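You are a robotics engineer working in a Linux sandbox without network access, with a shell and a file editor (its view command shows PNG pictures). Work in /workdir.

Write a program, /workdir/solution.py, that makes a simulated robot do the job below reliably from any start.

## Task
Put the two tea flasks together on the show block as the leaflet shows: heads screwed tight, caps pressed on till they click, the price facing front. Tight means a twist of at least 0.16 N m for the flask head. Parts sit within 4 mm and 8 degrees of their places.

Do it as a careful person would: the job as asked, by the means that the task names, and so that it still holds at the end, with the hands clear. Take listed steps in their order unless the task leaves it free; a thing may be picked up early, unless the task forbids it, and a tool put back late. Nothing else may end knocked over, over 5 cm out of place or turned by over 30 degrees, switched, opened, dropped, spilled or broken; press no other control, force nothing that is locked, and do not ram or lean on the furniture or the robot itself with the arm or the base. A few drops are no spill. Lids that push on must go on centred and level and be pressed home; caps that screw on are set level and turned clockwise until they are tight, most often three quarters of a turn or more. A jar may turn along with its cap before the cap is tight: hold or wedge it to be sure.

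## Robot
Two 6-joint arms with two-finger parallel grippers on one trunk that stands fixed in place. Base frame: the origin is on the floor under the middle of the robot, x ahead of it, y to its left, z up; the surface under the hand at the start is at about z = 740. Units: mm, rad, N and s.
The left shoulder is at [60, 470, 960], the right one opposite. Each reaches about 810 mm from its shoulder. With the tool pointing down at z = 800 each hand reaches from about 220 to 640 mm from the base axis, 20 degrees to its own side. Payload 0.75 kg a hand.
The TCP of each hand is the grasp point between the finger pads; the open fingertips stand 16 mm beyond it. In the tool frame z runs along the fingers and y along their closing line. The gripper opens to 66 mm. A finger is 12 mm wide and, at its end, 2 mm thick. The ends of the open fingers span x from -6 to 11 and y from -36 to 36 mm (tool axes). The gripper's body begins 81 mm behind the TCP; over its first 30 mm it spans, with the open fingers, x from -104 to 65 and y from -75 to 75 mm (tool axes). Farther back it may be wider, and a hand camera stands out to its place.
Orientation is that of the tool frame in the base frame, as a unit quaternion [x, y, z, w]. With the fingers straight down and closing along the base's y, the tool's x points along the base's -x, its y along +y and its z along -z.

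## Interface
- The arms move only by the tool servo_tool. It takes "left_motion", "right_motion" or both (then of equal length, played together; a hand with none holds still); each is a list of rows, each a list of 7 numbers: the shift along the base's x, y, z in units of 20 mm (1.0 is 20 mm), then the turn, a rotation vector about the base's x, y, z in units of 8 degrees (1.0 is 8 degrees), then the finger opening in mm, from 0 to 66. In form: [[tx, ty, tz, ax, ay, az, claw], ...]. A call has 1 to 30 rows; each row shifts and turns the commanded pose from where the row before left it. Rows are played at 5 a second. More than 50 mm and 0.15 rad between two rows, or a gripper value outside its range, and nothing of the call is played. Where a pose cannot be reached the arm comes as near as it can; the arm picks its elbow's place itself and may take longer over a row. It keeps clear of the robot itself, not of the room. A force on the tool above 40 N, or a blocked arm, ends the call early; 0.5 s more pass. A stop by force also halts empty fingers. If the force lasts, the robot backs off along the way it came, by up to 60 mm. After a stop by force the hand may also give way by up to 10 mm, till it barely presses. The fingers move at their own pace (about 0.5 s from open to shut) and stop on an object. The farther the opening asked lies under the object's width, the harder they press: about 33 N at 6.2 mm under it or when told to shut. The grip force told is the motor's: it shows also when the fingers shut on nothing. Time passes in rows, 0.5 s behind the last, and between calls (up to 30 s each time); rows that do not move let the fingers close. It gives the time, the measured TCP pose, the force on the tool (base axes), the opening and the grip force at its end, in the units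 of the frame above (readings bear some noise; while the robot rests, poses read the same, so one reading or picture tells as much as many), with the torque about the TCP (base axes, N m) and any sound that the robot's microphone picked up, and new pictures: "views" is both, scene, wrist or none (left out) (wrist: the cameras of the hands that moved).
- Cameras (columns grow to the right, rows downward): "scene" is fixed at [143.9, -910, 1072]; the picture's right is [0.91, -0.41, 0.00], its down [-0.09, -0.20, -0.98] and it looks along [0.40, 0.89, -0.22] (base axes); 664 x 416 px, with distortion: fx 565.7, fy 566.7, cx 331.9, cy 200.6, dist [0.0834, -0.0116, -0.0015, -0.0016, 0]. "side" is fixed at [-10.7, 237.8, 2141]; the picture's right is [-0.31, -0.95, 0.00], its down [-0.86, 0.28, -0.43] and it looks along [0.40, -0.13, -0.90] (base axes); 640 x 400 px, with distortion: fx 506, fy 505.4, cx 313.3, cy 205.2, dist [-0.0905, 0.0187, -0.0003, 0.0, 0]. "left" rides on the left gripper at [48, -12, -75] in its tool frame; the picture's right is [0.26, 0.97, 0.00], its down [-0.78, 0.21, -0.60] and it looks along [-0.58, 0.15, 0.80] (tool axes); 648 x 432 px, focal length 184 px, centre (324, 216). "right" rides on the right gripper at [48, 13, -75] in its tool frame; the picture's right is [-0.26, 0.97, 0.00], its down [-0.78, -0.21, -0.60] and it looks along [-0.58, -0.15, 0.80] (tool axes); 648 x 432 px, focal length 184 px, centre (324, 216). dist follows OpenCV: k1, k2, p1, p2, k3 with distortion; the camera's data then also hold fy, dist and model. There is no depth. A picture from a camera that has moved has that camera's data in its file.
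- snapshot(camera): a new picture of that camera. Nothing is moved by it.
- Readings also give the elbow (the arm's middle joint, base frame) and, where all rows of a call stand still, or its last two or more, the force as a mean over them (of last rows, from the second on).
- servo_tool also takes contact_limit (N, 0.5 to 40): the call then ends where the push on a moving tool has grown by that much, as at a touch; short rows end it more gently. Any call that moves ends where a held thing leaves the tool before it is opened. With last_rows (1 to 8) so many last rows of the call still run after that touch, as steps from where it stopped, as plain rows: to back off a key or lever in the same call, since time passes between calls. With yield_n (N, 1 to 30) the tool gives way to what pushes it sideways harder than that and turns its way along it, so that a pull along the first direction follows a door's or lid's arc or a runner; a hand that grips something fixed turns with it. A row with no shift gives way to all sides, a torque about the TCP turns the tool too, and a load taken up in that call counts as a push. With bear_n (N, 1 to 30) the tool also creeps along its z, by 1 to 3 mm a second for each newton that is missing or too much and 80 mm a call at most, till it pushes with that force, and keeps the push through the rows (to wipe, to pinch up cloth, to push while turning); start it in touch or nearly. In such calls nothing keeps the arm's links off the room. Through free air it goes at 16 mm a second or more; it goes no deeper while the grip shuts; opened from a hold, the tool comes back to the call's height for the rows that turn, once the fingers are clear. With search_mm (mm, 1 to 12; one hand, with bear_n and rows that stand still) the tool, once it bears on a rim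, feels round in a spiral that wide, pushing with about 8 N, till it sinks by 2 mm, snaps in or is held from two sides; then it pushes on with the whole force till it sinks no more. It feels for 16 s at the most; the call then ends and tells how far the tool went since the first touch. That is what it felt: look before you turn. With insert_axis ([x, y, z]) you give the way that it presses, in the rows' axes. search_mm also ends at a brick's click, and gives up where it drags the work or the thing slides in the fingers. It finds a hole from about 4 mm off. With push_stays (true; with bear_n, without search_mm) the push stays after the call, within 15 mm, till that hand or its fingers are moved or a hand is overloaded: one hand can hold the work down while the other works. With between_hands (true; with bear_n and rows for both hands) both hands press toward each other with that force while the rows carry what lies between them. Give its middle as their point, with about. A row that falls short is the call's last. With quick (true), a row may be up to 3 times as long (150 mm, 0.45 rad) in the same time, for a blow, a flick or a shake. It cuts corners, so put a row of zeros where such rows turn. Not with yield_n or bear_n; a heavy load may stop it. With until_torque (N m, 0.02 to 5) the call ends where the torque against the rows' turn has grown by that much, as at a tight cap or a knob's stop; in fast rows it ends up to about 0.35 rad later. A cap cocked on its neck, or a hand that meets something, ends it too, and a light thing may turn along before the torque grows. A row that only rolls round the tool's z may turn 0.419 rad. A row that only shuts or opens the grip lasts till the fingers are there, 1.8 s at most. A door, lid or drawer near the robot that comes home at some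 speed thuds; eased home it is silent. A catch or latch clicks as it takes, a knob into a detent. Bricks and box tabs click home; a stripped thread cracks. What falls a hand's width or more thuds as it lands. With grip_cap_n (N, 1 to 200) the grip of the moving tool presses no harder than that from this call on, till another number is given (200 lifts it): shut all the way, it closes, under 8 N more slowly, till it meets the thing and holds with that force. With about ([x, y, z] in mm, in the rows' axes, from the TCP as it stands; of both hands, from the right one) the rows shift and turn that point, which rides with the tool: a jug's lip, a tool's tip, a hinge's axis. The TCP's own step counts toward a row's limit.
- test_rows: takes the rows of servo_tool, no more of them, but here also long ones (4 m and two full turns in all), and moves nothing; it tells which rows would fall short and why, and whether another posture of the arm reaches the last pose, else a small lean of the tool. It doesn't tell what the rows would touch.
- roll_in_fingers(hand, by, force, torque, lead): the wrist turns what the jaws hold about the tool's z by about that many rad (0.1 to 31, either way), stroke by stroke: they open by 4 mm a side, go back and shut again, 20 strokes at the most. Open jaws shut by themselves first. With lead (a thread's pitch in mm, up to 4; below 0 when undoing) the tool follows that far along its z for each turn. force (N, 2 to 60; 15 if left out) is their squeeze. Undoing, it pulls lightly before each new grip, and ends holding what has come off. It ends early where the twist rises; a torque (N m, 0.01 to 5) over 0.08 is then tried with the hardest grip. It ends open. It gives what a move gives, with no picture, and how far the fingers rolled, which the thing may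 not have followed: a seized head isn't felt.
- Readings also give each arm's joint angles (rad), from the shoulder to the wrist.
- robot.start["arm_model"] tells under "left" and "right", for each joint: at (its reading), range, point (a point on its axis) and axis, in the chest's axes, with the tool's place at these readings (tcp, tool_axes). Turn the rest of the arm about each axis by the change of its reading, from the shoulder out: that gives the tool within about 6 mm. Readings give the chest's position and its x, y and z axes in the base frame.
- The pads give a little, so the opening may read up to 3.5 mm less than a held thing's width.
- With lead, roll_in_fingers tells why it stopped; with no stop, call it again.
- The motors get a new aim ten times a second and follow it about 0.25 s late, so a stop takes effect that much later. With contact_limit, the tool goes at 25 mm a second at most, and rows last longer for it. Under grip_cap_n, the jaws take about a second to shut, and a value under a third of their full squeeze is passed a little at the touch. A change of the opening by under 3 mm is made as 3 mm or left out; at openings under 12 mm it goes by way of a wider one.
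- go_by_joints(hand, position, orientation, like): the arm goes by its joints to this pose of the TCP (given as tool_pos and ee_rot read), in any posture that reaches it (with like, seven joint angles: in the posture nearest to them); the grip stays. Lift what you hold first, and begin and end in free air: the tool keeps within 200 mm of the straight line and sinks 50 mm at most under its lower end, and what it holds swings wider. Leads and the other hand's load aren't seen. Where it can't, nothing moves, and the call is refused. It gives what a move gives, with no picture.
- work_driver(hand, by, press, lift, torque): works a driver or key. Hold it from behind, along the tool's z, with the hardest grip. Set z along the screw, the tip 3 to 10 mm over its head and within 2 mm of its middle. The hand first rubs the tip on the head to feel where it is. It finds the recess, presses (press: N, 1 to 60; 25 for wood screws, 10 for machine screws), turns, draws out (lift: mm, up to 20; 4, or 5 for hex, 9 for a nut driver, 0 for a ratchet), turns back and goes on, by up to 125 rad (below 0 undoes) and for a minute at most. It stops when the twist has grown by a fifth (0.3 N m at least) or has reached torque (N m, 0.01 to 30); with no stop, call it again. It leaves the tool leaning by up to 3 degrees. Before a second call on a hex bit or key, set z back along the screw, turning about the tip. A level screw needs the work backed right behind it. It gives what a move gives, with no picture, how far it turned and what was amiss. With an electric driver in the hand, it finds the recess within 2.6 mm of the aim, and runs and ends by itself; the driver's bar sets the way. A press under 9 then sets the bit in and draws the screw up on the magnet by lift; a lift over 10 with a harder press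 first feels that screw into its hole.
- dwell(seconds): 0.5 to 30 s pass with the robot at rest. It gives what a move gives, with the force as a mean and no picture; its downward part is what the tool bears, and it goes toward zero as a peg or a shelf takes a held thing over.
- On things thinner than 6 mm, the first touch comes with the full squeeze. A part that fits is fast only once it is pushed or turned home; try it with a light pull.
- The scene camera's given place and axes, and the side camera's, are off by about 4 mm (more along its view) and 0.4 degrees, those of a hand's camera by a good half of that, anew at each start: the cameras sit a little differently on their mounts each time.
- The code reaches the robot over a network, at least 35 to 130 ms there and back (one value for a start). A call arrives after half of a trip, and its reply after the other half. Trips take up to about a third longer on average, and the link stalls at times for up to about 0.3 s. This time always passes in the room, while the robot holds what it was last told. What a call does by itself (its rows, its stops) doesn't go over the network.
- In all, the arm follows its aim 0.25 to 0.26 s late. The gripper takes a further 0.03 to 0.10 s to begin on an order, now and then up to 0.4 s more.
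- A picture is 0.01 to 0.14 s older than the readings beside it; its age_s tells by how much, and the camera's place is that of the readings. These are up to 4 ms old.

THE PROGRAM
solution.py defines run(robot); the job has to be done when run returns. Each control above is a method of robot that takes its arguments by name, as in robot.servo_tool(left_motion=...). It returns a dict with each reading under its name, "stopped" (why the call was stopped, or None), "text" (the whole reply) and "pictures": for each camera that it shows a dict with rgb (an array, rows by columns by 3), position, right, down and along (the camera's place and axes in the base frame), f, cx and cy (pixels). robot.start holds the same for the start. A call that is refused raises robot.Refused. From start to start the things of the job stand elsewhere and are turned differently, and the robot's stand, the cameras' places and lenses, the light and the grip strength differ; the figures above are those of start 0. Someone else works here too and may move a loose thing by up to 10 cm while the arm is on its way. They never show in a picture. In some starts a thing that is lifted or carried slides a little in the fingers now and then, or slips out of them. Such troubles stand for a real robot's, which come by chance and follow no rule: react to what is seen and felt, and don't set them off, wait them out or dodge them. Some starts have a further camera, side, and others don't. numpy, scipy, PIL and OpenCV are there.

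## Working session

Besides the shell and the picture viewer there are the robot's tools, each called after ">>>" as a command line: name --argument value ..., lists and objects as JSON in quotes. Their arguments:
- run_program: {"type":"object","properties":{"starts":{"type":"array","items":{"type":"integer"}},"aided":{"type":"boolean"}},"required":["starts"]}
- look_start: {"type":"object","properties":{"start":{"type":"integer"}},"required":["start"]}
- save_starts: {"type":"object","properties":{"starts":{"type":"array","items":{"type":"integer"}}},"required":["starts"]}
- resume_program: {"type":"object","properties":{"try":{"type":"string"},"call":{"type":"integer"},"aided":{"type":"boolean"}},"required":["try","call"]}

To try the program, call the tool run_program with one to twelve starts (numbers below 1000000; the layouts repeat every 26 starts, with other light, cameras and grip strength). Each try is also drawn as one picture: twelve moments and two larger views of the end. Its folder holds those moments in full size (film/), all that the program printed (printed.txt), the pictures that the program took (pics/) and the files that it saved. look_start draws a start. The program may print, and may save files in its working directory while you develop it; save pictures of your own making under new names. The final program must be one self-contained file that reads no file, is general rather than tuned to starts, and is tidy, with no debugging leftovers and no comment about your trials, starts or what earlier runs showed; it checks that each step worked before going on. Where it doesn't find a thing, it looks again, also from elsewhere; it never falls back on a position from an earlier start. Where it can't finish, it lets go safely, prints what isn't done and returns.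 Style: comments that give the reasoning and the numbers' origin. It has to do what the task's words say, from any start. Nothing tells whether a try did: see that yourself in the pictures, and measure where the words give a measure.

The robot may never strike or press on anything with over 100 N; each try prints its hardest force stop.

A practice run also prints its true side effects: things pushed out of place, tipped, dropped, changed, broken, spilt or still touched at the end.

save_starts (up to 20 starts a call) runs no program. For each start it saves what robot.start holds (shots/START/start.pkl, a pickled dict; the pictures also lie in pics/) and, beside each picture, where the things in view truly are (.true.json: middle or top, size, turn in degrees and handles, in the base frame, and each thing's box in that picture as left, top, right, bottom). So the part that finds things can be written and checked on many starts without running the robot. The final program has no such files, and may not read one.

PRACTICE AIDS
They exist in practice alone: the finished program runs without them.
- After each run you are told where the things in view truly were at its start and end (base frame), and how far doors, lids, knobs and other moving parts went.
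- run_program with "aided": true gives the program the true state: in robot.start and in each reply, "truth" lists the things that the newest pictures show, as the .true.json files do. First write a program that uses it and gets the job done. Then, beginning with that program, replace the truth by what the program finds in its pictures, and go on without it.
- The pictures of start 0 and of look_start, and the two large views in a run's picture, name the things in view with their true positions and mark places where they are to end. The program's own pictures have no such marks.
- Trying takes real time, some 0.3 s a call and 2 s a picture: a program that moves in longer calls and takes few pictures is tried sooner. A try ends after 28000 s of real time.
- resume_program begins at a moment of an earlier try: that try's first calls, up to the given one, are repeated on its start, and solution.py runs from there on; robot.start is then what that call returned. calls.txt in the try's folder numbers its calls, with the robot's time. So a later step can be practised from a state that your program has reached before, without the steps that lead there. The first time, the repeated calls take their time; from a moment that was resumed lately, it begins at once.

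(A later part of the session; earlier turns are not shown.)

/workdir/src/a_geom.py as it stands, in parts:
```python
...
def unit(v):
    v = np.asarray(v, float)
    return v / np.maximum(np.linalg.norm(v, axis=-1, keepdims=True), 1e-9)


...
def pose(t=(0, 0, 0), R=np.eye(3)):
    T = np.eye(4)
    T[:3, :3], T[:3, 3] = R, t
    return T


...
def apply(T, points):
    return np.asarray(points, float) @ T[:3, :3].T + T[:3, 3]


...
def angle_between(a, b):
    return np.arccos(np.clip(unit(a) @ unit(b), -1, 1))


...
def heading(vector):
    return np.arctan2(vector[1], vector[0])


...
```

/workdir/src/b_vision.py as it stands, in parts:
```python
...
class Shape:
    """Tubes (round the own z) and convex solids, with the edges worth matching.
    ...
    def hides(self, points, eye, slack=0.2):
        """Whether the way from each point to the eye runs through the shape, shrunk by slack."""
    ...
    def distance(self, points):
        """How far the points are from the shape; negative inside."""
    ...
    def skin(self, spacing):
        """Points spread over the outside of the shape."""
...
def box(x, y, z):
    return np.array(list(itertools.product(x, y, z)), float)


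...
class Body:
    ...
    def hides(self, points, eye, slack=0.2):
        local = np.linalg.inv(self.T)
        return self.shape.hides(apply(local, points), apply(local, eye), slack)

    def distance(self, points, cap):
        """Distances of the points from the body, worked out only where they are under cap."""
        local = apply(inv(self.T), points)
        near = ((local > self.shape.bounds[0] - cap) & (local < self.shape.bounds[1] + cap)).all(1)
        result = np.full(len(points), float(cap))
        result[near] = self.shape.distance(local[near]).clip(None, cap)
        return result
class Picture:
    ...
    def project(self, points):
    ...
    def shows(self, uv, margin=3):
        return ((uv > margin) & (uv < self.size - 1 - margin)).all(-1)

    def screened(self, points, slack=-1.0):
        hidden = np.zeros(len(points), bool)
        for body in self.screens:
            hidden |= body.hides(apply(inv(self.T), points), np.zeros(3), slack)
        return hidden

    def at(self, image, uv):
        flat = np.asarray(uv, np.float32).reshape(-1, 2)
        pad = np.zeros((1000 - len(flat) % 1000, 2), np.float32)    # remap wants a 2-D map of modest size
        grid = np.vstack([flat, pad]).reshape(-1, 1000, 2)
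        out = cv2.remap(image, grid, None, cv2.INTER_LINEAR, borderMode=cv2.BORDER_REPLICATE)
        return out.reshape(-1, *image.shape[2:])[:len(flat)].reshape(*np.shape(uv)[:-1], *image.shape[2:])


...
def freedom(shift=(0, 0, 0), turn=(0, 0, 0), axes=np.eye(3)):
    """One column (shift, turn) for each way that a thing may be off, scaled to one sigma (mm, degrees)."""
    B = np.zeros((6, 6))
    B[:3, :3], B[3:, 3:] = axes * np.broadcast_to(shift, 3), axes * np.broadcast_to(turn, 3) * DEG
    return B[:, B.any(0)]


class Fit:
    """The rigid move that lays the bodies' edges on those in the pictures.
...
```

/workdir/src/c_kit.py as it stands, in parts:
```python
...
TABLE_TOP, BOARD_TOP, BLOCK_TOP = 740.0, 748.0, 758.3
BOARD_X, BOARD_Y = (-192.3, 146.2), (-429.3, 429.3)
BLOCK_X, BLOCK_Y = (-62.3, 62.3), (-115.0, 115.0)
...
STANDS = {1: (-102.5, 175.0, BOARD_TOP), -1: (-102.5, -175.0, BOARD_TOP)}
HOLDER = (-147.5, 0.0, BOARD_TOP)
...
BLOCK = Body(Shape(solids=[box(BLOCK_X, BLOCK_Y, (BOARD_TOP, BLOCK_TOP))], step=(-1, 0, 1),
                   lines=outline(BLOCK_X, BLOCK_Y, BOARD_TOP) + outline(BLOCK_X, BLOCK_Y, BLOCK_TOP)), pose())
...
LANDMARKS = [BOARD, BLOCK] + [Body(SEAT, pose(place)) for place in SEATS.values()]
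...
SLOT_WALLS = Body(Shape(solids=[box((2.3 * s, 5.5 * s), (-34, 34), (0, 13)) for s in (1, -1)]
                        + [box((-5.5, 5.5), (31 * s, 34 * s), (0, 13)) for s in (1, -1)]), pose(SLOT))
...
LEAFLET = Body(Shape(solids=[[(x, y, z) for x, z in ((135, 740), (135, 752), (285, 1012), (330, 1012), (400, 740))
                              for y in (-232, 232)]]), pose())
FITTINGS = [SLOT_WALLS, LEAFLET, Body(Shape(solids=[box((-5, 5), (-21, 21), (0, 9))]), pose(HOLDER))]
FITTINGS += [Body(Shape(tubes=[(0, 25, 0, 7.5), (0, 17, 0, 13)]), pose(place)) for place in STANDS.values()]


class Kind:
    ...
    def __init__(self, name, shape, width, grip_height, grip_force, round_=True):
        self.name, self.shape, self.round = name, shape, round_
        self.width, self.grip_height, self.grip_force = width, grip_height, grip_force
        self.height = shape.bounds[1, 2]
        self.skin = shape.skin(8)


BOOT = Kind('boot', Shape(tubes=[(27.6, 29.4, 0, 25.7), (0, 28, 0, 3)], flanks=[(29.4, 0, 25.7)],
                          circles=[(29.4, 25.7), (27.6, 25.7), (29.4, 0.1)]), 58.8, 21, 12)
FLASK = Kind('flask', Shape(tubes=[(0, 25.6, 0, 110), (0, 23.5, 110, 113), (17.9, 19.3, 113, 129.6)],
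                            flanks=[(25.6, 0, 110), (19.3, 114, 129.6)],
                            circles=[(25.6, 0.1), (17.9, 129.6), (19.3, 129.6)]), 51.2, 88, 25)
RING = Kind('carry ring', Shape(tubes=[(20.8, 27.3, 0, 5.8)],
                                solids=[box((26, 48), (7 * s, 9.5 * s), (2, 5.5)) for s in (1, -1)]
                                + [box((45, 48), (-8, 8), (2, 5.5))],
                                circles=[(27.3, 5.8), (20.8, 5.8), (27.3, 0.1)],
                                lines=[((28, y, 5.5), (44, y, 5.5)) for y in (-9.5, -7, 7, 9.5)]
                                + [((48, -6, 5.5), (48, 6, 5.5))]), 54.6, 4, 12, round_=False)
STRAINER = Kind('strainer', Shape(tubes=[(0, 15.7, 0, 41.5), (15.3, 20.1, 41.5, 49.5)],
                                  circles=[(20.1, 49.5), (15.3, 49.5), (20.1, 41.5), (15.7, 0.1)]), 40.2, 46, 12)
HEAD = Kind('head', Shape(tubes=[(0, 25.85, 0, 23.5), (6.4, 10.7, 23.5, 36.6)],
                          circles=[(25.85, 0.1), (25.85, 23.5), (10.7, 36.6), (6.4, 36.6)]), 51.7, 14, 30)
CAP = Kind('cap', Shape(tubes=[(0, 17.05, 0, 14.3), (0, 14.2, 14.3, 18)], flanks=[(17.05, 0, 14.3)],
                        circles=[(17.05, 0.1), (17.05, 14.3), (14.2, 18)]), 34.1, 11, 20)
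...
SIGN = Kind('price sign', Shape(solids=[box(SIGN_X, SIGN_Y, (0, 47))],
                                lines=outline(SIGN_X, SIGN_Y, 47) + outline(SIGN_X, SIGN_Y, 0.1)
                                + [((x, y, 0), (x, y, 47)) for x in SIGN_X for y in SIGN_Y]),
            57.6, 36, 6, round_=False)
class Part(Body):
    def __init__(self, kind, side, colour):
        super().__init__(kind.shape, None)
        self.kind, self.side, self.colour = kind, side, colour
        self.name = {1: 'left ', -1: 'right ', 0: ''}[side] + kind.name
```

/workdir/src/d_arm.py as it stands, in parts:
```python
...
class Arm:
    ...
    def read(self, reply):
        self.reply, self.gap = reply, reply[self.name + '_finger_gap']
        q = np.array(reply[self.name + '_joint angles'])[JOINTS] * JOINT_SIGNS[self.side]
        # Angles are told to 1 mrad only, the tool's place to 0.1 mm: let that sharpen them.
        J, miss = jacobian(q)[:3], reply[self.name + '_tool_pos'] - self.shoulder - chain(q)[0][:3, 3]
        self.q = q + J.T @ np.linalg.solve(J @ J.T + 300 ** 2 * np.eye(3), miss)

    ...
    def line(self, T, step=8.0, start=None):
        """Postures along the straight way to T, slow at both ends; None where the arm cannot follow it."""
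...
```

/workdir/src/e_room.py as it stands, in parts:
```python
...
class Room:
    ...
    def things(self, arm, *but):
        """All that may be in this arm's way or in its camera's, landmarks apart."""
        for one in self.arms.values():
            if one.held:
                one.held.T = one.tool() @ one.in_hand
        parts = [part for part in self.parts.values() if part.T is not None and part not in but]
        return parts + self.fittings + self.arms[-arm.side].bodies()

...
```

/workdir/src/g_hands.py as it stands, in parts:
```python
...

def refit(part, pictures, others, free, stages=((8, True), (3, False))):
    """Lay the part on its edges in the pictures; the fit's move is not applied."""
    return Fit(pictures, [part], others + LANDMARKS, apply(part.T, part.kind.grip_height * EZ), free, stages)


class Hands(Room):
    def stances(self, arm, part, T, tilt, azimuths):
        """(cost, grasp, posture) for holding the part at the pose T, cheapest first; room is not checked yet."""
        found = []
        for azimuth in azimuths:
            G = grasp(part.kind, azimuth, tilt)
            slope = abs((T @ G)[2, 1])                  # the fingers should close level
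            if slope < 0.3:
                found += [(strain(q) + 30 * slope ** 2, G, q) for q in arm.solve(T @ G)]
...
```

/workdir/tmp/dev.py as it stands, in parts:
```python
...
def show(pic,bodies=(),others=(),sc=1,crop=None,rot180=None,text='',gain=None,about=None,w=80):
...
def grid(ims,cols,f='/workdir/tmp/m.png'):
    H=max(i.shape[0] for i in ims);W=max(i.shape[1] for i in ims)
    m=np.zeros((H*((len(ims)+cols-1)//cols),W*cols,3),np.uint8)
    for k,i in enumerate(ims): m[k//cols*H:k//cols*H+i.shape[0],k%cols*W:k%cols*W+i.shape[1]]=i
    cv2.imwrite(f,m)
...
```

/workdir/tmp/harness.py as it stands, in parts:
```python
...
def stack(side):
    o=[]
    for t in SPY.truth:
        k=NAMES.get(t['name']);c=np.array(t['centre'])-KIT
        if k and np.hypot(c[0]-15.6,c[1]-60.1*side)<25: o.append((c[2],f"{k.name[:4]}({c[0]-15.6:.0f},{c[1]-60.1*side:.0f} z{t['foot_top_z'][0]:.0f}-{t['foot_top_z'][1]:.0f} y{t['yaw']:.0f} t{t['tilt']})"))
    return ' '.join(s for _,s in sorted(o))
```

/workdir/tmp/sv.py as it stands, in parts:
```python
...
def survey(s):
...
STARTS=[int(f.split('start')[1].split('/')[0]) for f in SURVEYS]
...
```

```bash
cd /workdir; python3 - <<'EOF'
s=open('src/b_vision.py').read()
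s=s.replace('''        local = np.linalg.inv(self.T)
        return self.shape.hides(apply(local, points), apply(local, eye), slack)
''','''        local = np.linalg.inv(self.T)
        points, eye = apply(local, points), apply(local, eye)
        # Only lines of sight that pass the shape's bounding ball need the full test.
        middle, radius = self.shape.bounds.mean(0), np.linalg.norm(np.ptp(self.shape.bounds, axis=0)) / 2
        hidden = np.linalg.norm(np.cross(unit(points - eye), middle - eye), axis=1) < radius + abs(slack)
        if hidden.any():
            hidden[hidden] = self.shape.hides(points[hidden], eye, slack)
        return hidden
''')
open('src/b_vision.py','w').write(s)
EOF
cat > src/f_find.py <<'EOF'


# ----------------------------------------------------------------------------
# Finding a part: its colour votes for places, and its edges decide.
# ----------------------------------------------------------------------------
CELL = 4.0
GRID = np.stack(np.meshgrid(np.arange(-380, 290, CELL), np.arange(-580, 581, CELL), indexing='ij'), -1)


def beyond(xy, x_range, y_range):
    """How far places lie outside a rectangle along x and along y; negative inside."""
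    return np.abs(xy - [np.mean(x_range), np.mean(y_range)]) - [np.ptp(x_range) / 2, np.ptp(y_range) / 2]


def floor_under(xy):
    z = np.where(beyond(xy, BOARD_X, BOARD_Y).max(-1) < 0, BOARD_TOP, TABLE_TOP)
    for stand in STANDS.values():
        z = np.where(np.linalg.norm(xy - stand[:2], axis=-1) < 25, BOARD_TOP + 8, z)
    return np.where(beyond(xy, BLOCK_X, BLOCK_Y).max(-1) < 0, BLOCK_TOP, z)


def board_colour(picture, things):
    """The board's log-colour in this picture, which stands for light and camera; None if too little is seen."""
    points = np.array(list(itertools.product(np.linspace(*BOARD_X, 20)[1:-1], np.linspace(*BOARD_Y, 44)[1:-1],
                                             [BOARD_TOP + 0.1])))
    seen = picture.shows(picture.project(points)) & ~picture.screened(points, -3)
    for body in [BLOCK] + things:
        seen &= ~body.hides(points, picture.eye, -3)
    return np.median(picture.at(picture.log, picture.project(points[seen])), 0) if seen.sum() > 40 else None


def colour_votes(picture, colour, things):
    """A map of the picture: 1 on this colour, -1 on bare board or wood, 0 elsewhere and on known things."""
    r, g, b = np.moveaxis(picture.log - picture.board, 2, 0)
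    light, warm, green = (r + g + b) / 3, r - b, g - (r + b) / 2
    # The limits lie midway between the colours' clusters, measured against the board under many lights.
    bare = ((light > -0.35) & (np.abs(warm) < 0.06) & (np.abs(green) < 0.04)
            | (light > -0.5) & (warm > 0.47) & (np.abs(green - 0.05) < 0.07))
    own = {'black': light < -0.65, 'green': (green > 0.15) & (warm < 0.52), 'yellow': (green > 0.16) & (warm > 0.6),
           'steel': (np.abs(green) < 0.07) & (warm < 0.45),
           'red': (green < -0.08) | (light > -0.2) & (green < 0.02)}[colour]
    votes = np.where(bare, -1, own).astype(np.float32)
    pixels = np.stack(np.meshgrid(*(np.arange(1, n, 3) for n in picture.size)), -1)
    rays = np.c_[(pixels.reshape(-1, 2) - picture.centre) / picture.f, np.ones(pixels.size // 2)] @ picture.T[:3, :3].T
    ends = picture.eye + rays * ((picture.eye[2] - TABLE_TOP) / np.maximum(-rays[:, 2:], 0.1))
    known = picture.screened(ends, -2.5)
    for body in things + picture.other_arm:
        known |= body.hides(ends, picture.eye, -2.5)
    known = cv2.resize(known.reshape(pixels.shape[:2]).astype(np.uint8), tuple(picture.size), interpolation=cv2.INTER_NEAREST)
    return np.where(known & ~bare, 0, votes)


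def attitudes(kind):
    """The ways that a part can rest, as lists of poses over the point under its middle."""
    headings = [rot(a * DEG * EZ) for a in range(0, 360, 15)]
    if kind is SIGN:
        return [[pose(R=R) for R in headings if R[0, 0] > 0]]
    if kind is RING:
        return [[pose(R=R) for R in headings]]
    # On its side a part leans from its widest rim down to its foot.
    foot = kind.shape.tubes[0][1]
    lean = rot((np.pi / 2 - np.arcsin((kind.width / 2 - foot) / kind.height)) * EY)
    return [[pose()], [pose(R=R) @ pose((-kind.height / 2, 0, foot), lean) for R in headings]]


def restings(kind, xy, attitude):
    """The poses that the part may have at this place: near the board's edge it may lean over it."""
    outside = beyond(xy, BOARD_X, BOARD_Y)
    out, radius = outside.max(), kind.shape.tubes[0][1] if kind.round else 0
    if not -6 < out < radius + 6 or attitude[2, 2] < 0.9:
        return [pose(np.r_[xy, floor_under(xy)]) @ attitude]
    outward = np.eye(3)[outside.argmax()] * np.sign(xy[outside.argmax()])
    tilt = np.arcsin(min((BOARD_TOP - TABLE_TOP) / (radius + max(out, 0) + 1e-6), 1))
    leaning = pose(np.r_[xy, TABLE_TOP + radius * np.sin(tilt)] - outward * np.sin(tilt) * kind.height / 2,
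                   rot(tilt * np.cross(EZ, outward)))
    return [T @ attitude for T, possible in ((pose(np.r_[xy, BOARD_TOP]), out < 8), (leaning, kind.round),
                                             (pose(np.r_[xy, TABLE_TOP]), out > radius - 6)) if possible]


def rest_freedom(part, shift, turn):
    """How a part at rest may be off: one that stands on a level face can only slide and spin."""
    level = part.T[2, 2] > 0.999
    return freedom((shift, shift, 0.7 if level else 2),
                   (0.3 if level else 3,) * 2 + (0 if part.kind.round and level else turn,))


def refit(part, pictures, others, free, stages=((8, True), (3, False)), start=None):
    """Lay the part on its edges in the pictures; the fit's move is not applied."""
    return Fit(pictures, [part], others, apply(part.T, part.kind.height / 2 * EZ), free, stages, start)


def sightings(part, pictures, things):
    """(score, pose) wherever the part may be, best first; scores under 0.5 are no more than chance."""
    kind, floor = part.kind, floor_under(GRID)
    maps = [colour_votes(picture, part.colour, things) for picture in pictures]

    @functools.lru_cache(None)
    def layer(level):
        points = np.dstack([GRID, floor + level * 2 * CELL + 3])
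        uvs = [picture.project(points) for picture in pictures]
        votes = sum(p.at(m, uv) * p.shows(uv) for p, m, uv in zip(pictures, maps, uvs))
        return np.pad(votes, 25)

    inner = kind.skin[::1 + len(kind.skin) // 150]
    inner = inner + 1.5 * unit(kind.height / 2 * EZ - inner)
    found = []
    for poses in attitudes(kind):
        scores = np.zeros((len(poses), *floor.shape), np.float32)
        for score, attitude in zip(scores, poses):
            for i, j, level in np.round((apply(attitude, inner) - 3 * EZ) / [CELL, CELL, 2 * CELL]).astype(int):
                score += layer(max(level, 0))[25 + i:, 25 + j:][:floor.shape[0], :floor.shape[1]] / len(inner)
        best = scores.max(0)
        least = max(0.25, 0.5 * best.max())
        for _ in range(3):
            i, j = np.unravel_index(best.argmax(), best.shape)
            if best[i, j] < least:
                break
            best[np.linalg.norm(GRID - GRID[i, j], axis=2) < 45] = 0
            k = scores[:, i, j].argmax()
            # The outline hardly tells a lying part's two ends apart.
            for attitude in [poses[k]] + ([poses[k - 12]] if poses[k][2, 2] < 0.9 else []):
                for T in restings(kind, GRID[i, j], attitude):
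                    guess = Part(kind, part.side, part.colour, T)
                    fit = refit(guess, pictures, things + LANDMARKS, rest_freedom(guess, 5, 10))
                    T = fit.move @ T
                    uvs = [picture.project(apply(T, inner)) for picture in pictures]
                    votes = np.concatenate([p.at(m, uv)[p.shows(uv)] for p, m, uv in zip(pictures, maps, uvs)])
                    colour = votes.sum() / (np.abs(votes).sum() + 0.1 * len(inner))
                    found.append((fit.total / (fit.count + 15) * min(colour + 0.3, 1), T))
    return sorted(found, key=lambda sighting: -sighting[0])
EOF
python3 - <<'EOF'
s=open('/workdir/src/c_kit.py').read()
s=s.replace('''    def __init__(self, kind, side, colour):
        super().__init__(kind.shape, None)''','''    def __init__(self, kind, side, colour, T=None):
        super().__init__(kind.shape, T)''')
open('/workdir/src/c_kit.py','w').write(s)
s=open('/workdir/src/g_hands.py').read()
a=s.index('def refit');b=s.index('class Hands')
open('/workdir/src/g_hands.py','w').write(s[:a]+s[b:])
EOF
cat > tmp/t20.py <<'EOF'
exec(open('/workdir/tmp/sv.py').read())
np.set_printoptions(precision=1,suppress=True,linewidth=200)
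for s in [int(a) for a in sys.argv[1:]] or STARTS:
    pics,th,K=survey(s); t0=time.time()
    fit=FITTINGS+[Body(Shape(solids=[box((-200,175),(-700,700),(0,880))]),pose(-K))]
    for p in pics: p.other_arm=p.other; p.board=board_colour(p,fit+p.other)
    parts=[];line=[]
    for kind in (FLASK,BOOT,HEAD,RING,CAP,SIGN,STRAINER):
        for side in ((0,) if kind is SIGN else (1,-1)):
            col={RING:'yellow',CAP:'yellow',STRAINER:'steel',SIGN:'red'}.get(kind) or ('black' if side>0 else 'green')
            part=Part(kind,side,col)
            found=sightings(part,[p for p in pics if p.side!=-side],fit+parts)
            if col in('yellow','steel'): found=[f for f in found if f[1][1,3]*side>0]
            if not found: line.append(f'{part.name} NONE');continue
            sc,part.T=found[0];parts.append(part)
            c=apply(part.T,kind.height/2*EZ+(10.5*EX if kind is RING else 0))
            _,_,tc,t=[x for x in th if x[0] is kind and x[1]==side][0]
            other=max([a for a,T in found if np.linalg.norm(T[:3,3]-part.T[:3,3])>20],default=0)
            tilt=angle_between(part.T[:3,2],EZ)/DEG
            bad=np.linalg.norm((c-tc)[:2])>3 or abs(tilt-t['tilt'])>4 or abs(c[2]-tc[2])>3
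            line.append(f"{kind.name.split()[-1][:2]}{sc*100:.0f}/{other*100:.0f}"+(f" !{c-tc} t{tilt:.0f}/{t['tilt']}" if bad else '')+(f' h{heading(part.T[:3,2])/DEG:.0f}' if tilt>45 else ''))
    print(s,f'{time.time()-t0:.0f}s',' '.join(line),flush=True)
EOF
(python3 tmp/t20.py 26 27 28 29 30 31 32 33 34 35 36 37 > tmp/o1.txt 2>&1 & python3 tmp/t20.py 38 39 40 41 42 43 44 45 46 47 48 50 > tmp/o2.txt 2>&1; wait); cat tmp/o1.txt tmp/o2.txt
```

```text
26 13s fl68/35 fl66/29 bo43/35 ![241.7  17.9  -0.7] t0/0 bo72/47 he48/47 ![-250.1  -13.8    7.6] t89/0 h-0 he68/42 ri16/8 ![-36.4 197.7  -8.2] t0/0 ri81/6 ca67/36 ca63/0 si72/0 st59/32 st59/41
27 12s fl62/24 fl68/30 bo66/35 bo71/41 he69/48 he75/48 ri80/7 ri15/8 ![  19.5 -193.9   -8. ] t0/0 ca65/0 ca69/0 si53/0 st55/38 st67/33
28 13s fl75/31 fl71/35 bo71/33 bo75/44 he76/46 he80/47 ri13/7 ![-27.8 216.   -8.1] t0/0 ri82/12 ca69/0 ca70/0 si72/0 st58/28 st71/48
29 14s fl71/29 fl78/33 bo64/30 bo80/42 he77/47 he81/51 ri80/8 ri15/9 ![ -38.1 -225.5   -8.1] t0/0 ca73/0 ca72/12 si63/0 st67/30 st74/34
30 14s fl74/22 fl71/30 bo72/37 bo69/38 he80/44 he75/46 ri82/8 ri82/8 ca73/0 ca68/0 si36/29 ![ 366.  -296.7   -8.8] t0/0 st67/30 st62/37
31 15s fl77/33 fl72/34 bo71/36 bo73/43 he78/44 he76/47 ri10/7 ![ 13.2 182.7  -8.3] t0/0 ri12/7 ![ -25.7 -224.2   -8. ] t0/0 ca69/0 ca71/0 si67/8 st68/30 st70/50
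32 11s fl73/28 fl67/36 bo44/34 ![250.   24.3  -0.8] t0/0 bo73/41 he42/38 ![-260.3  -27.4    7.8] t88/0 h-131 he73/43 ri12/9 ![-33.7 195.5  -8.2] t0/0 ri81/9 ca69/0 ca68/0 si71/0 st66/37 st66/33
33 15s fl74/30 fl67/32 bo72/41 bo67/38 he76/47 he72/39 ri81/11 ri81/7 ca71/0 ca63/0 si63/0 st60/34 st61/25
34 14s fl60/31 ![-3.2 -0.7  1.2] t0/0 fl69/30 bo75/49 ![-0.6 -2.2  4.9] t15/16 bo72/42 he79/51 he77/47 ri79/11 ri81/5 ca71/0 ca66/0 si66/23 st45/31 ![15.4  0.1 -0.9] t81/84 h-169 st67/41
35 15s fl62/26 fl62/27 bo62/37 bo66/26 he70/40 he69/36 ri10/4 ![-24.8 228.8  -8.1] t0/0 ri78/5 ca62/0 ca61/0 si67/0 st56/32 st54/38
36 14s fl76/32 fl58/23 bo70/32 bo66/36 he78/46 he65/40 ri10/5 ![-24.3 228.7  -7.9] t0/0 ri8/7 ![  -3.6 -169.1   -8.1] t0/0 ca70/0 ca65/0 si59/5 st71/35 st32/20 ![28.7 -1.2 -1.1] t84/85 h-179
37 8s fl72/29 fl62/37 bo68/40 bo69/41 he74/43 he67/40 ri8/6 ![-33.6 197.4  -8.2] t0/0 ri7/6 ![ -35.6 -194.5   -8.2] t0/0 ca65/32 ca64/31 si57/0 st55/38 st60/34
38 13s fl67/27 fl67/26 bo63/32 bo29/25 ![ 177.2 -252.9   15.6] t90/0 h-107 he74/43 he71/50 ri81/12 ri82/9 ca65/0 ca66/0 si71/0 st60/31 st63/42
39 10s fl72/32 fl72/29 bo71/37 bo66/44 he79/48 he71/48 ri11/8 ![ -9.8 221.6  -8.1] t0/0 ri79/6 ca74/6 ca67/0 si60/0 st67/43 st50/36
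40 13s fl71/26 ![ 3.2  1.  -1.2] t0/0 fl59/29 bo65/31 ![ 1.2  2.2 -2.3] t12/0 bo65/39 he74/38 he66/40 ri9/7 ![ -7.2 224.   -8.1] t0/0 ri79/6 ca58/0 ca62/0 si67/9 st56/31 st44/31 ![-4.8  1.7 -0.7] t0/0
41 12s fl70/32 fl71/35 bo65/49 bo77/38 he72/41 he76/46 ri12/7 ![-26.  220.5  -7.9] t0/0 ri10/2 ![ -26.2 -227.7   -8. ] t0/0 ca60/0 ca63/0 si65/6 st66/39 st73/38
42 15s fl71/27 fl71/28 bo69/40 bo75/38 he78/49 he76/44 ri15/8 ![-39.9 227.4  -7.8] t0/0 ri82/7 ca76/0 ca70/0 si58/0 st65/39 st59/32
43 12s fl73/32 fl74/29 bo70/41 bo44/33 ![257.   32.1  -0.7] t0/0 he79/43 he51/39 ![-265.5  -32.9    0.5] t91/0 h160 ri81/10 ri82/9 ca72/0 ca69/0 si71/0 st42/27 st51/40 ![ 5.4  0.  -2.5] t20/0
44 14s fl74/36 fl73/30 bo74/38 bo70/45 he77/50 he74/47 ri9/7 ![-37.6 196.3  -8.3] t0/0 ri81/7 ca68/0 ca67/0 si71/0 st70/44 st60/40
45 14s fl59/18 fl69/33 bo66/26 ![ 1.6  2.1 -3.9] t14/12 bo77/37 he68/41 he78/45 ri78/5 ri82/0 ca58/0 ca63/39 si69/0 st56/31 st69/28
46 13s fl73/26 fl76/36 bo66/34 bo47/34 ![228.6  21.   -0.4] t0/0 he80/49 he53/50 ![-227.5  -25.5    8.7] t94/0 h-49 ri11/6 ![-19.5 228.8  -8. ] t0/0 ri15/12 ![  20.6 -193.2   -7.7] t0/0 ca71/0 ca73/36 si76/0 st70/30 st75/36
47 12s fl70/26 ![ 2.8  1.3 -1.7] t0/0 fl72/32 bo56/28 bo74/39 he74/50 he77/41 ri8/5 ![-38.5 203.9  -8.3] t0/0 ri81/8 ca61/32 ca70/34 si76/27 st64/38 st29/27 ![-1.1 -9.8 -0. ] t83/85 h128
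48 14s fl65/33 fl67/37 bo65/40 bo75/43 he73/38 he79/49 ri80/8 ri10/9 ![ -33.7 -196.7   -7.9] t0/0 ca60/0 ca70/0 si68/0 st36/29 ![11.1  1.  -0.8] t85/85 h-165 st69/45
50 13s fl70/26 fl72/34 bo72/35 bo67/42 he75/46 he74/43 ri8/7 ![-36.1 197.   -8.2] t0/0 ri8/7 ![ -37.2 -193.8   -8. ] t0/0 ca68/0 ca68/31 si75/28 st71/35 st35/26 ![ 0.5 -7.1 -1.1] t86/85 h108
```

```bash
cd /workdir; cat > tmp/t21.py <<'EOF'
exec(open('/workdir/tmp/sv.py').read())
ims=[]
for s,kind,side in [(26,BOOT,1),(38,BOOT,-1),(34,STRAINER,1),(36,STRAINER,-1),(47,STRAINER,-1),(43,STRAINER,-1)]:
    pics,th,K=survey(s)
    _,_,c,t=[x for x in th if x[0] is kind and x[1]==side][0];print(s,c,t['size'],t['yaw'],t['tilt'],t['foot_top_z'])
    for p in pics:
        if p.side==side: ims.append(show(p,sc=3,about=c,w=36,text=s))
grid(ims,8)
EOF
python3 tmp/t21.py
```

```text
26 [-171.5  378.   761. ] [59.0, 59.0, 26.0] -73.0 0 [748.0, 774.0]
38 [-134.5  -92.   761. ] [59.0, 59.0, 26.0] 18.0 0 [748.0, 774.0]
34 [194.5 341.  758. ] [40.0, 40.0, 50.0] 99.0 84 [729.0, 788.0]
36 [ 199.5 -260.   758. ] [40.0, 40.0, 50.0] -90.0 85 [728.0, 789.0]
47 [ -40.5 -483.   758. ] [40.0, 40.0, 50.0] -174.0 85 [728.0, 789.0]
43 [ 141.5 -415.   773. ] [40.0, 40.0, 50.0] 39.0 0 [748.0, 798.0]
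```

View /workdir/tmp/m.png

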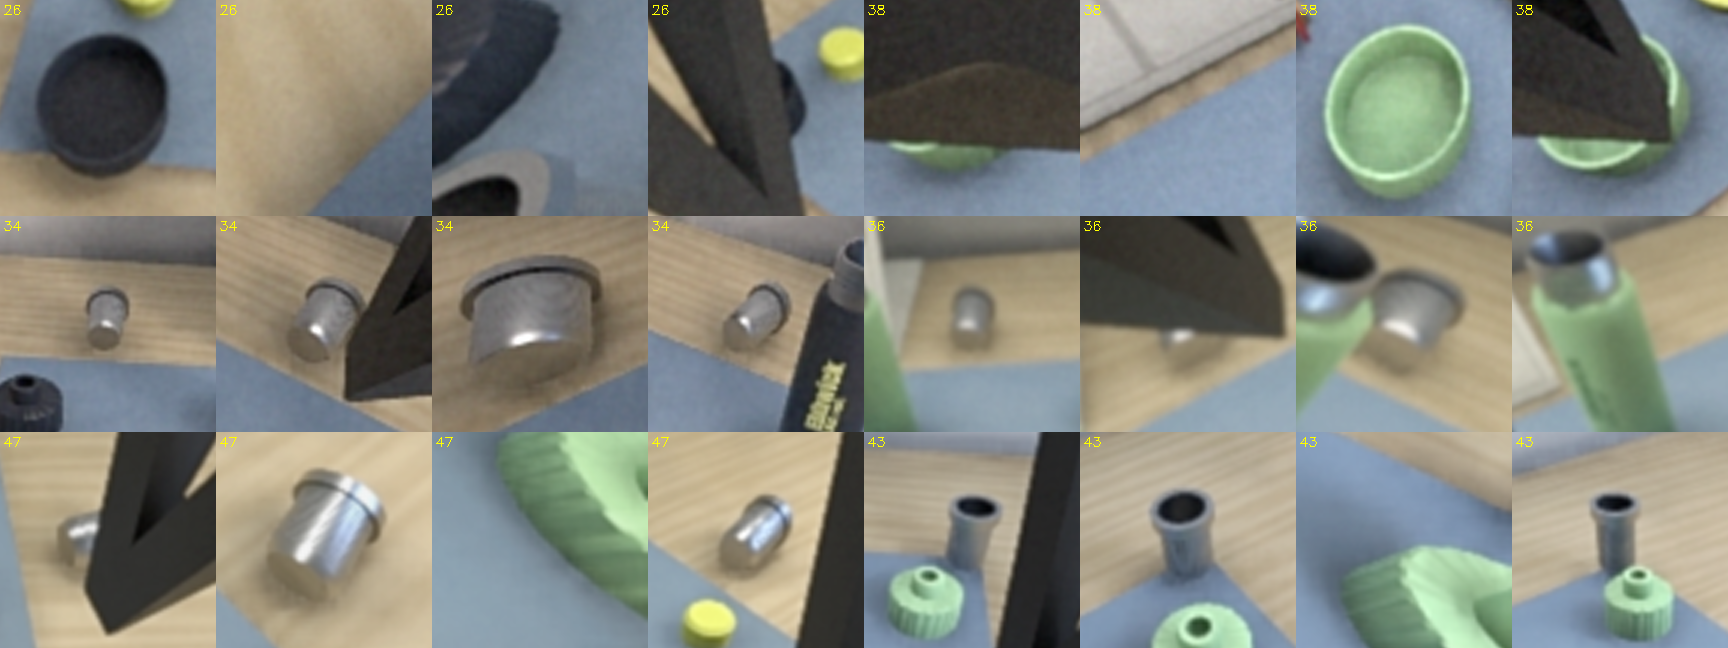

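```bash
cd /workdir; python3 - <<'EOF'
s=open('src/f_find.py').read()
s=s.replace('''            | (light > -0.5) & (warm > 0.47) & (np.abs(green - 0.05) < 0.07))''','''            | (light > -0.2) & (warm > 0.47) & (np.abs(green - 0.05) < 0.07))''')
s=s.replace("""           'steel': (np.abs(green) < 0.07) & (warm < 0.45),""","""           'steel': (np.abs(green - 0.02) < 0.08) & (warm < 0.62),""")
a=s.index('    inner = kind.skin')
s=s[:a]+'''    def judge(T):
        guess = Part(kind, part.side, part.colour, T)
        fit = refit(guess, pictures, things + FURNITURE, rest_freedom(guess, 5, 12))
        uvs = [picture.project(apply(fit.move @ T, kind.inside)) for picture in pictures]
        votes = np.concatenate([p.at(m, uv)[p.shows(uv)] for p, m, uv in zip(pictures, maps, uvs)])
        colour = votes.sum() / (np.abs(votes).sum() + 0.1 * len(kind.inside))
        return fit.total / (fit.count + 15) * min(colour + 0.3, 1), fit.move @ T

    found = []
    for poses in attitudes(kind):
        scores = np.zeros((len(poses), *floor.shape), np.float32)
        for score, attitude in zip(scores, poses):
            for i, j, level in np.round((apply(attitude, kind.inside) - 3 * EZ) / [CELL, CELL, 2 * CELL]).astype(int):
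                score += layer(max(level, 0))[25 + i:, 25 + j:][:floor.shape[0], :floor.shape[1]] / len(kind.inside)
        best = scores.max(0) * allowed
        for _ in range(4):
            i, j = np.unravel_index(best.argmax(), best.shape)
            if best[i, j] < 0.3:
                break
            best[np.linalg.norm(GRID - GRID[i, j], axis=2) < 45] = 0
            k = scores[:, i, j].argmax()
            # A colour blob hardly tells how a lying part is turned, nor its two ends apart.
            tries = range(k % 2, len(poses), 2) if poses[k][2, 2] < 0.9 else [k]
            found += [judge(T) for n in tries for T in restings(kind, GRID[i, j], poses[n])]
            if max(score for score, _ in found) > 0.6:
                return max(found, key=lambda sighting: sighting[0])
    return max(found, key=lambda sighting: sighting[0], default=(0, None))
'''
s=s.replace('''def sightings(part, pictures, things):
    """(score, pose) wherever the part may be, best first; scores under 0.5 are no more than chance."""''','''def sighting(part, pictures, things, allowed):
    """The best (score, pose) for the part on the allowed cells. True ones score about 0.7, others under 0.5."""''')
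open('src/f_find.py','w').write(s)
s=open('src/c_kit.py').read()
s=s.replace('''FITTINGS = [SLOT_WALLS, LEAFLET, Body(Shape(solids=[box((-5, 5), (-21, 21), (0, 9))]), pose(HOLDER))]
FITTINGS += [Body(Shape(tubes=[(0, 25, 0, 7.5), (0, 17, 0, 13)]), pose(place)) for place in STANDS.values()]
''','''FITTINGS = [SLOT_WALLS, Body(Shape(solids=[box((-5, 5), (-21, 21), (0, 9))]), pose(HOLDER))]
FITTINGS += [Body(Shape(tubes=[(0, 25, 0, 7.5), (0, 17, 0, 13)]), pose(place)) for place in STANDS.values()]
FURNITURE = LANDMARKS + FITTINGS
''')
s=s.replace('''        self.skin = shape.skin(8)
''','''        self.skin = shape.skin(8)
        points = np.random.default_rng(0).uniform(*shape.bounds, (4000, 3))
        self.inside = points[shape.distance(points) < 0][:150]
''')
open('src/c_kit.py','w').write(s)
s=open('tmp/t20.py').read()
s=s.replace("fit=FITTINGS+[","fit=[LEAFLET]+[").replace("(FLASK,BOOT,HEAD,","(FLASK,HEAD,BOOT,")
s=s.replace('''            found=sightings(part,[p for p in pics if p.side!=-side],fit+parts)
            if col in('yellow','steel'): found=[f for f in found if f[1][1,3]*side>0]
            if not found: line.append(f'{part.name} NONE');continue
            sc,part.T=found[0];parts.append(part)''','''            sc,part.T=sighting(part,[p for p in pics if p.side!=-side],fit+parts,GRID[...,1]*side>-30)
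            if part.T is None: line.append(f'{part.name} NONE');continue
            parts.append(part)''')
s=s.replace("            other=max([a for a,T in found if np.linalg.norm(T[:3,3]-part.T[:3,3])>20],default=0)\n","").replace("/{other*100:.0f}","")
open('tmp/t20.py','w').write(s)
EOF
(python3 tmp/t20.py 26 27 28 29 30 31 32 33 34 35 36 37 > tmp/o1.txt 2>&1 & python3 tmp/t20.py 38 39 40 41 42 43 44 45 46 47 48 50 > tmp/o2.txt 2>&1; wait); cat tmp/o1.txt tmp/o2.txt
```

```text
26 14s fl68 fl66 he75 he68 bo69 bo72 ri81 ri81 ca68 ca63 si73 st61 st57
27 11s fl62 fl68 he69 he75 bo66 bo70 ![-0.6  0.9  3.1] t13/16 ri79 ri81 ca65 ca69 si73 st55 st67
28 12s fl74 fl71 he76 he79 bo71 bo75 ri82 ri82 ca70 ca70 si75 st63 st71
29 10s fl72 fl78 he77 he80 bo64 bo80 ri80 ri83 ca73 ca73 si76 st49 ![ 4.7  2.  -0.5] t0/0 st76
30 13s fl74 fl71 he80 he75 bo72 bo69 ri82 ri82 ca73 ca67 si74 st67 st62
31 10s fl77 fl72 he78 he75 bo71 bo73 ri81 ri82 ca70 ca71 si67 st68 st70
32 7s fl73 fl67 he76 he73 bo68 bo73 ri82 ri81 ca69 ca68 si71 st66 st67
33 10s fl74 fl67 he76 he72 bo72 bo67 ri81 ri81 ca71 ca63 si75 st37 ![ 5.   2.9 -5.9] t84/0 h36 st34 ![ 5.8 -4.5 -1.6] t0/0
34 15s fl59 ![-3.8 -0.5  1.3] t0/0 fl70 he79 he77 bo75 ![-0.5 -2.2  4.9] t15/16 bo72 ri79 ri81 ca71 ca66 si74 st69 h-0 st67
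35 14s fl62 fl62 he70 he69 bo62 bo66 ri77 ri78 ca62 ca61 si67 st56 st54
36 12s fl76 fl59 he78 he65 bo70 bo66 ri81 ri78 ca70 ca65 si59 st71 st49 ![ 8.4 -2.  -2.7] t86/85 h2
37 13s fl72 fl62 he74 he67 bo68 bo69 ri81 ri79 ca65 ca64 si59 st64 st60
38 14s fl67 fl67 he74 he77 bo62 bo74 ri81 ri82 ca67 ca66 si71 st45 st60
39 11s fl73 fl72 he79 he71 bo71 bo66 ri82 ri79 ca77 ca67 si74 st67 st57
40 18s fl71 ![ 3.1  1.1 -1.1] t0/0 fl59 he74 he66 bo65 ![ 1.2  2.2 -2.3] t12/0 bo65 ri80 ri79 ca59 ca62 si67 st57 st43 ![-5.2  2.4 -0.4] t0/0
41 10s fl69 fl70 he72 he76 bo65 bo78 ri79 right carry ring NONE ca60 ca71 si65 st66 st73
42 16s fl71 fl72 he78 he75 bo70 bo75 ri80 ri82 ca76 ca69 si73 st53 ![-5.8 -1.   0.1] t0/0 st33 ![13.4 -3.3 -0.9] t0/0
43 15s fl73 fl74 he79 he77 bo70 bo73 ri81 ri82 ca72 ca69 si76 st34 ![ 272.5 -152.3   -8.4] t0/0 st63
44 12s fl73 fl73 he78 he74 bo74 bo70 ri82 ri81 ca68 ca67 si74 st69 st60
45 12s fl59 fl70 he68 he78 bo66 ![ 1.6  2.1 -3.8] t14/12 bo77 ri78 ri82 ca58 ca63 si69 st56 st30 ![ 4.9 -0.4 -7.8] t85/0 h-29
46 8s fl73 fl76 he80 he81 bo66 bo76 ri82 ri81 ca71 ca73 si76 st70 st75
47 12s fl70 ![ 2.8  1.3 -1.7] t0/0 fl72 he74 he77 bo56 bo74 ri83 ri81 ca61 ca70 si76 st63 st49 ![-2.   7.9  0.7] t87/85 h-75
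48 8s fl64 fl66 he73 he79 bo65 bo75 ri80 ri83 ca60 ca70 si68 st66 h3 st69
50 8s fl70 fl71 he76 he74 bo72 bo67 ri82 ri80 ca68 ca68 si75 st71 st64 h-88
```

```bash
cd /workdir; cat > tmp/t21.py <<'EOF'
exec(open('/workdir/tmp/sv.py').read())
ims=[]
for s,kind,side in [(29,STRAINER,1),(33,STRAINER,1),(33,STRAINER,-1),(38,STRAINER,1),(40,STRAINER,-1),(42,STRAINER,-1),(43,STRAINER,1),(45,STRAINER,-1)]:
    pics,th,K=survey(s)
    _,_,c,t=[x for x in th if x[0] is kind and x[1]==side][0];print(s,c,t['size'],t['yaw'],t['tilt'],t['foot_top_z'])
    for p in pics:
        if p.side==side: ims.append(show(p,[Body(kind.shape,pose((c[0],c[1],748)))],sc=2.5,about=c,w=40,text=s))
grid(ims,8)
EOF
python3 tmp/t21.py
```

```text
29 [-12.5 239.  773. ] [40.0, 40.0, 50.0] -156.0 0 [748.0, 798.0]
33 [ -0.5 345.  773. ] [40.0, 40.0, 50.0] -61.0 0 [748.0, 798.0]
33 [ -17.5 -288.   773. ] [40.0, 40.0, 50.0] -148.0 0 [748.0, 798.0]
38 [-40.5 386.  773. ] [40.0, 40.0, 50.0] -173.0 0 [748.0, 798.0]
40 [  36.5 -270.   773. ] [40.0, 40.0, 50.0] -125.0 0 [748.0, 798.0]
42 [ -24.5 -331.   773. ] [40.0, 40.0, 50.0] 90.0 0 [748.0, 798.0]
43 [ -4.5 414.  773. ] [40.0, 40.0, 50.0] 80.0 0 [748.0, 798.0]
45 [ -45.5 -253.   773. ] [40.0, 40.0, 50.0] 101.0 0 [748.0, 798.0]
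```

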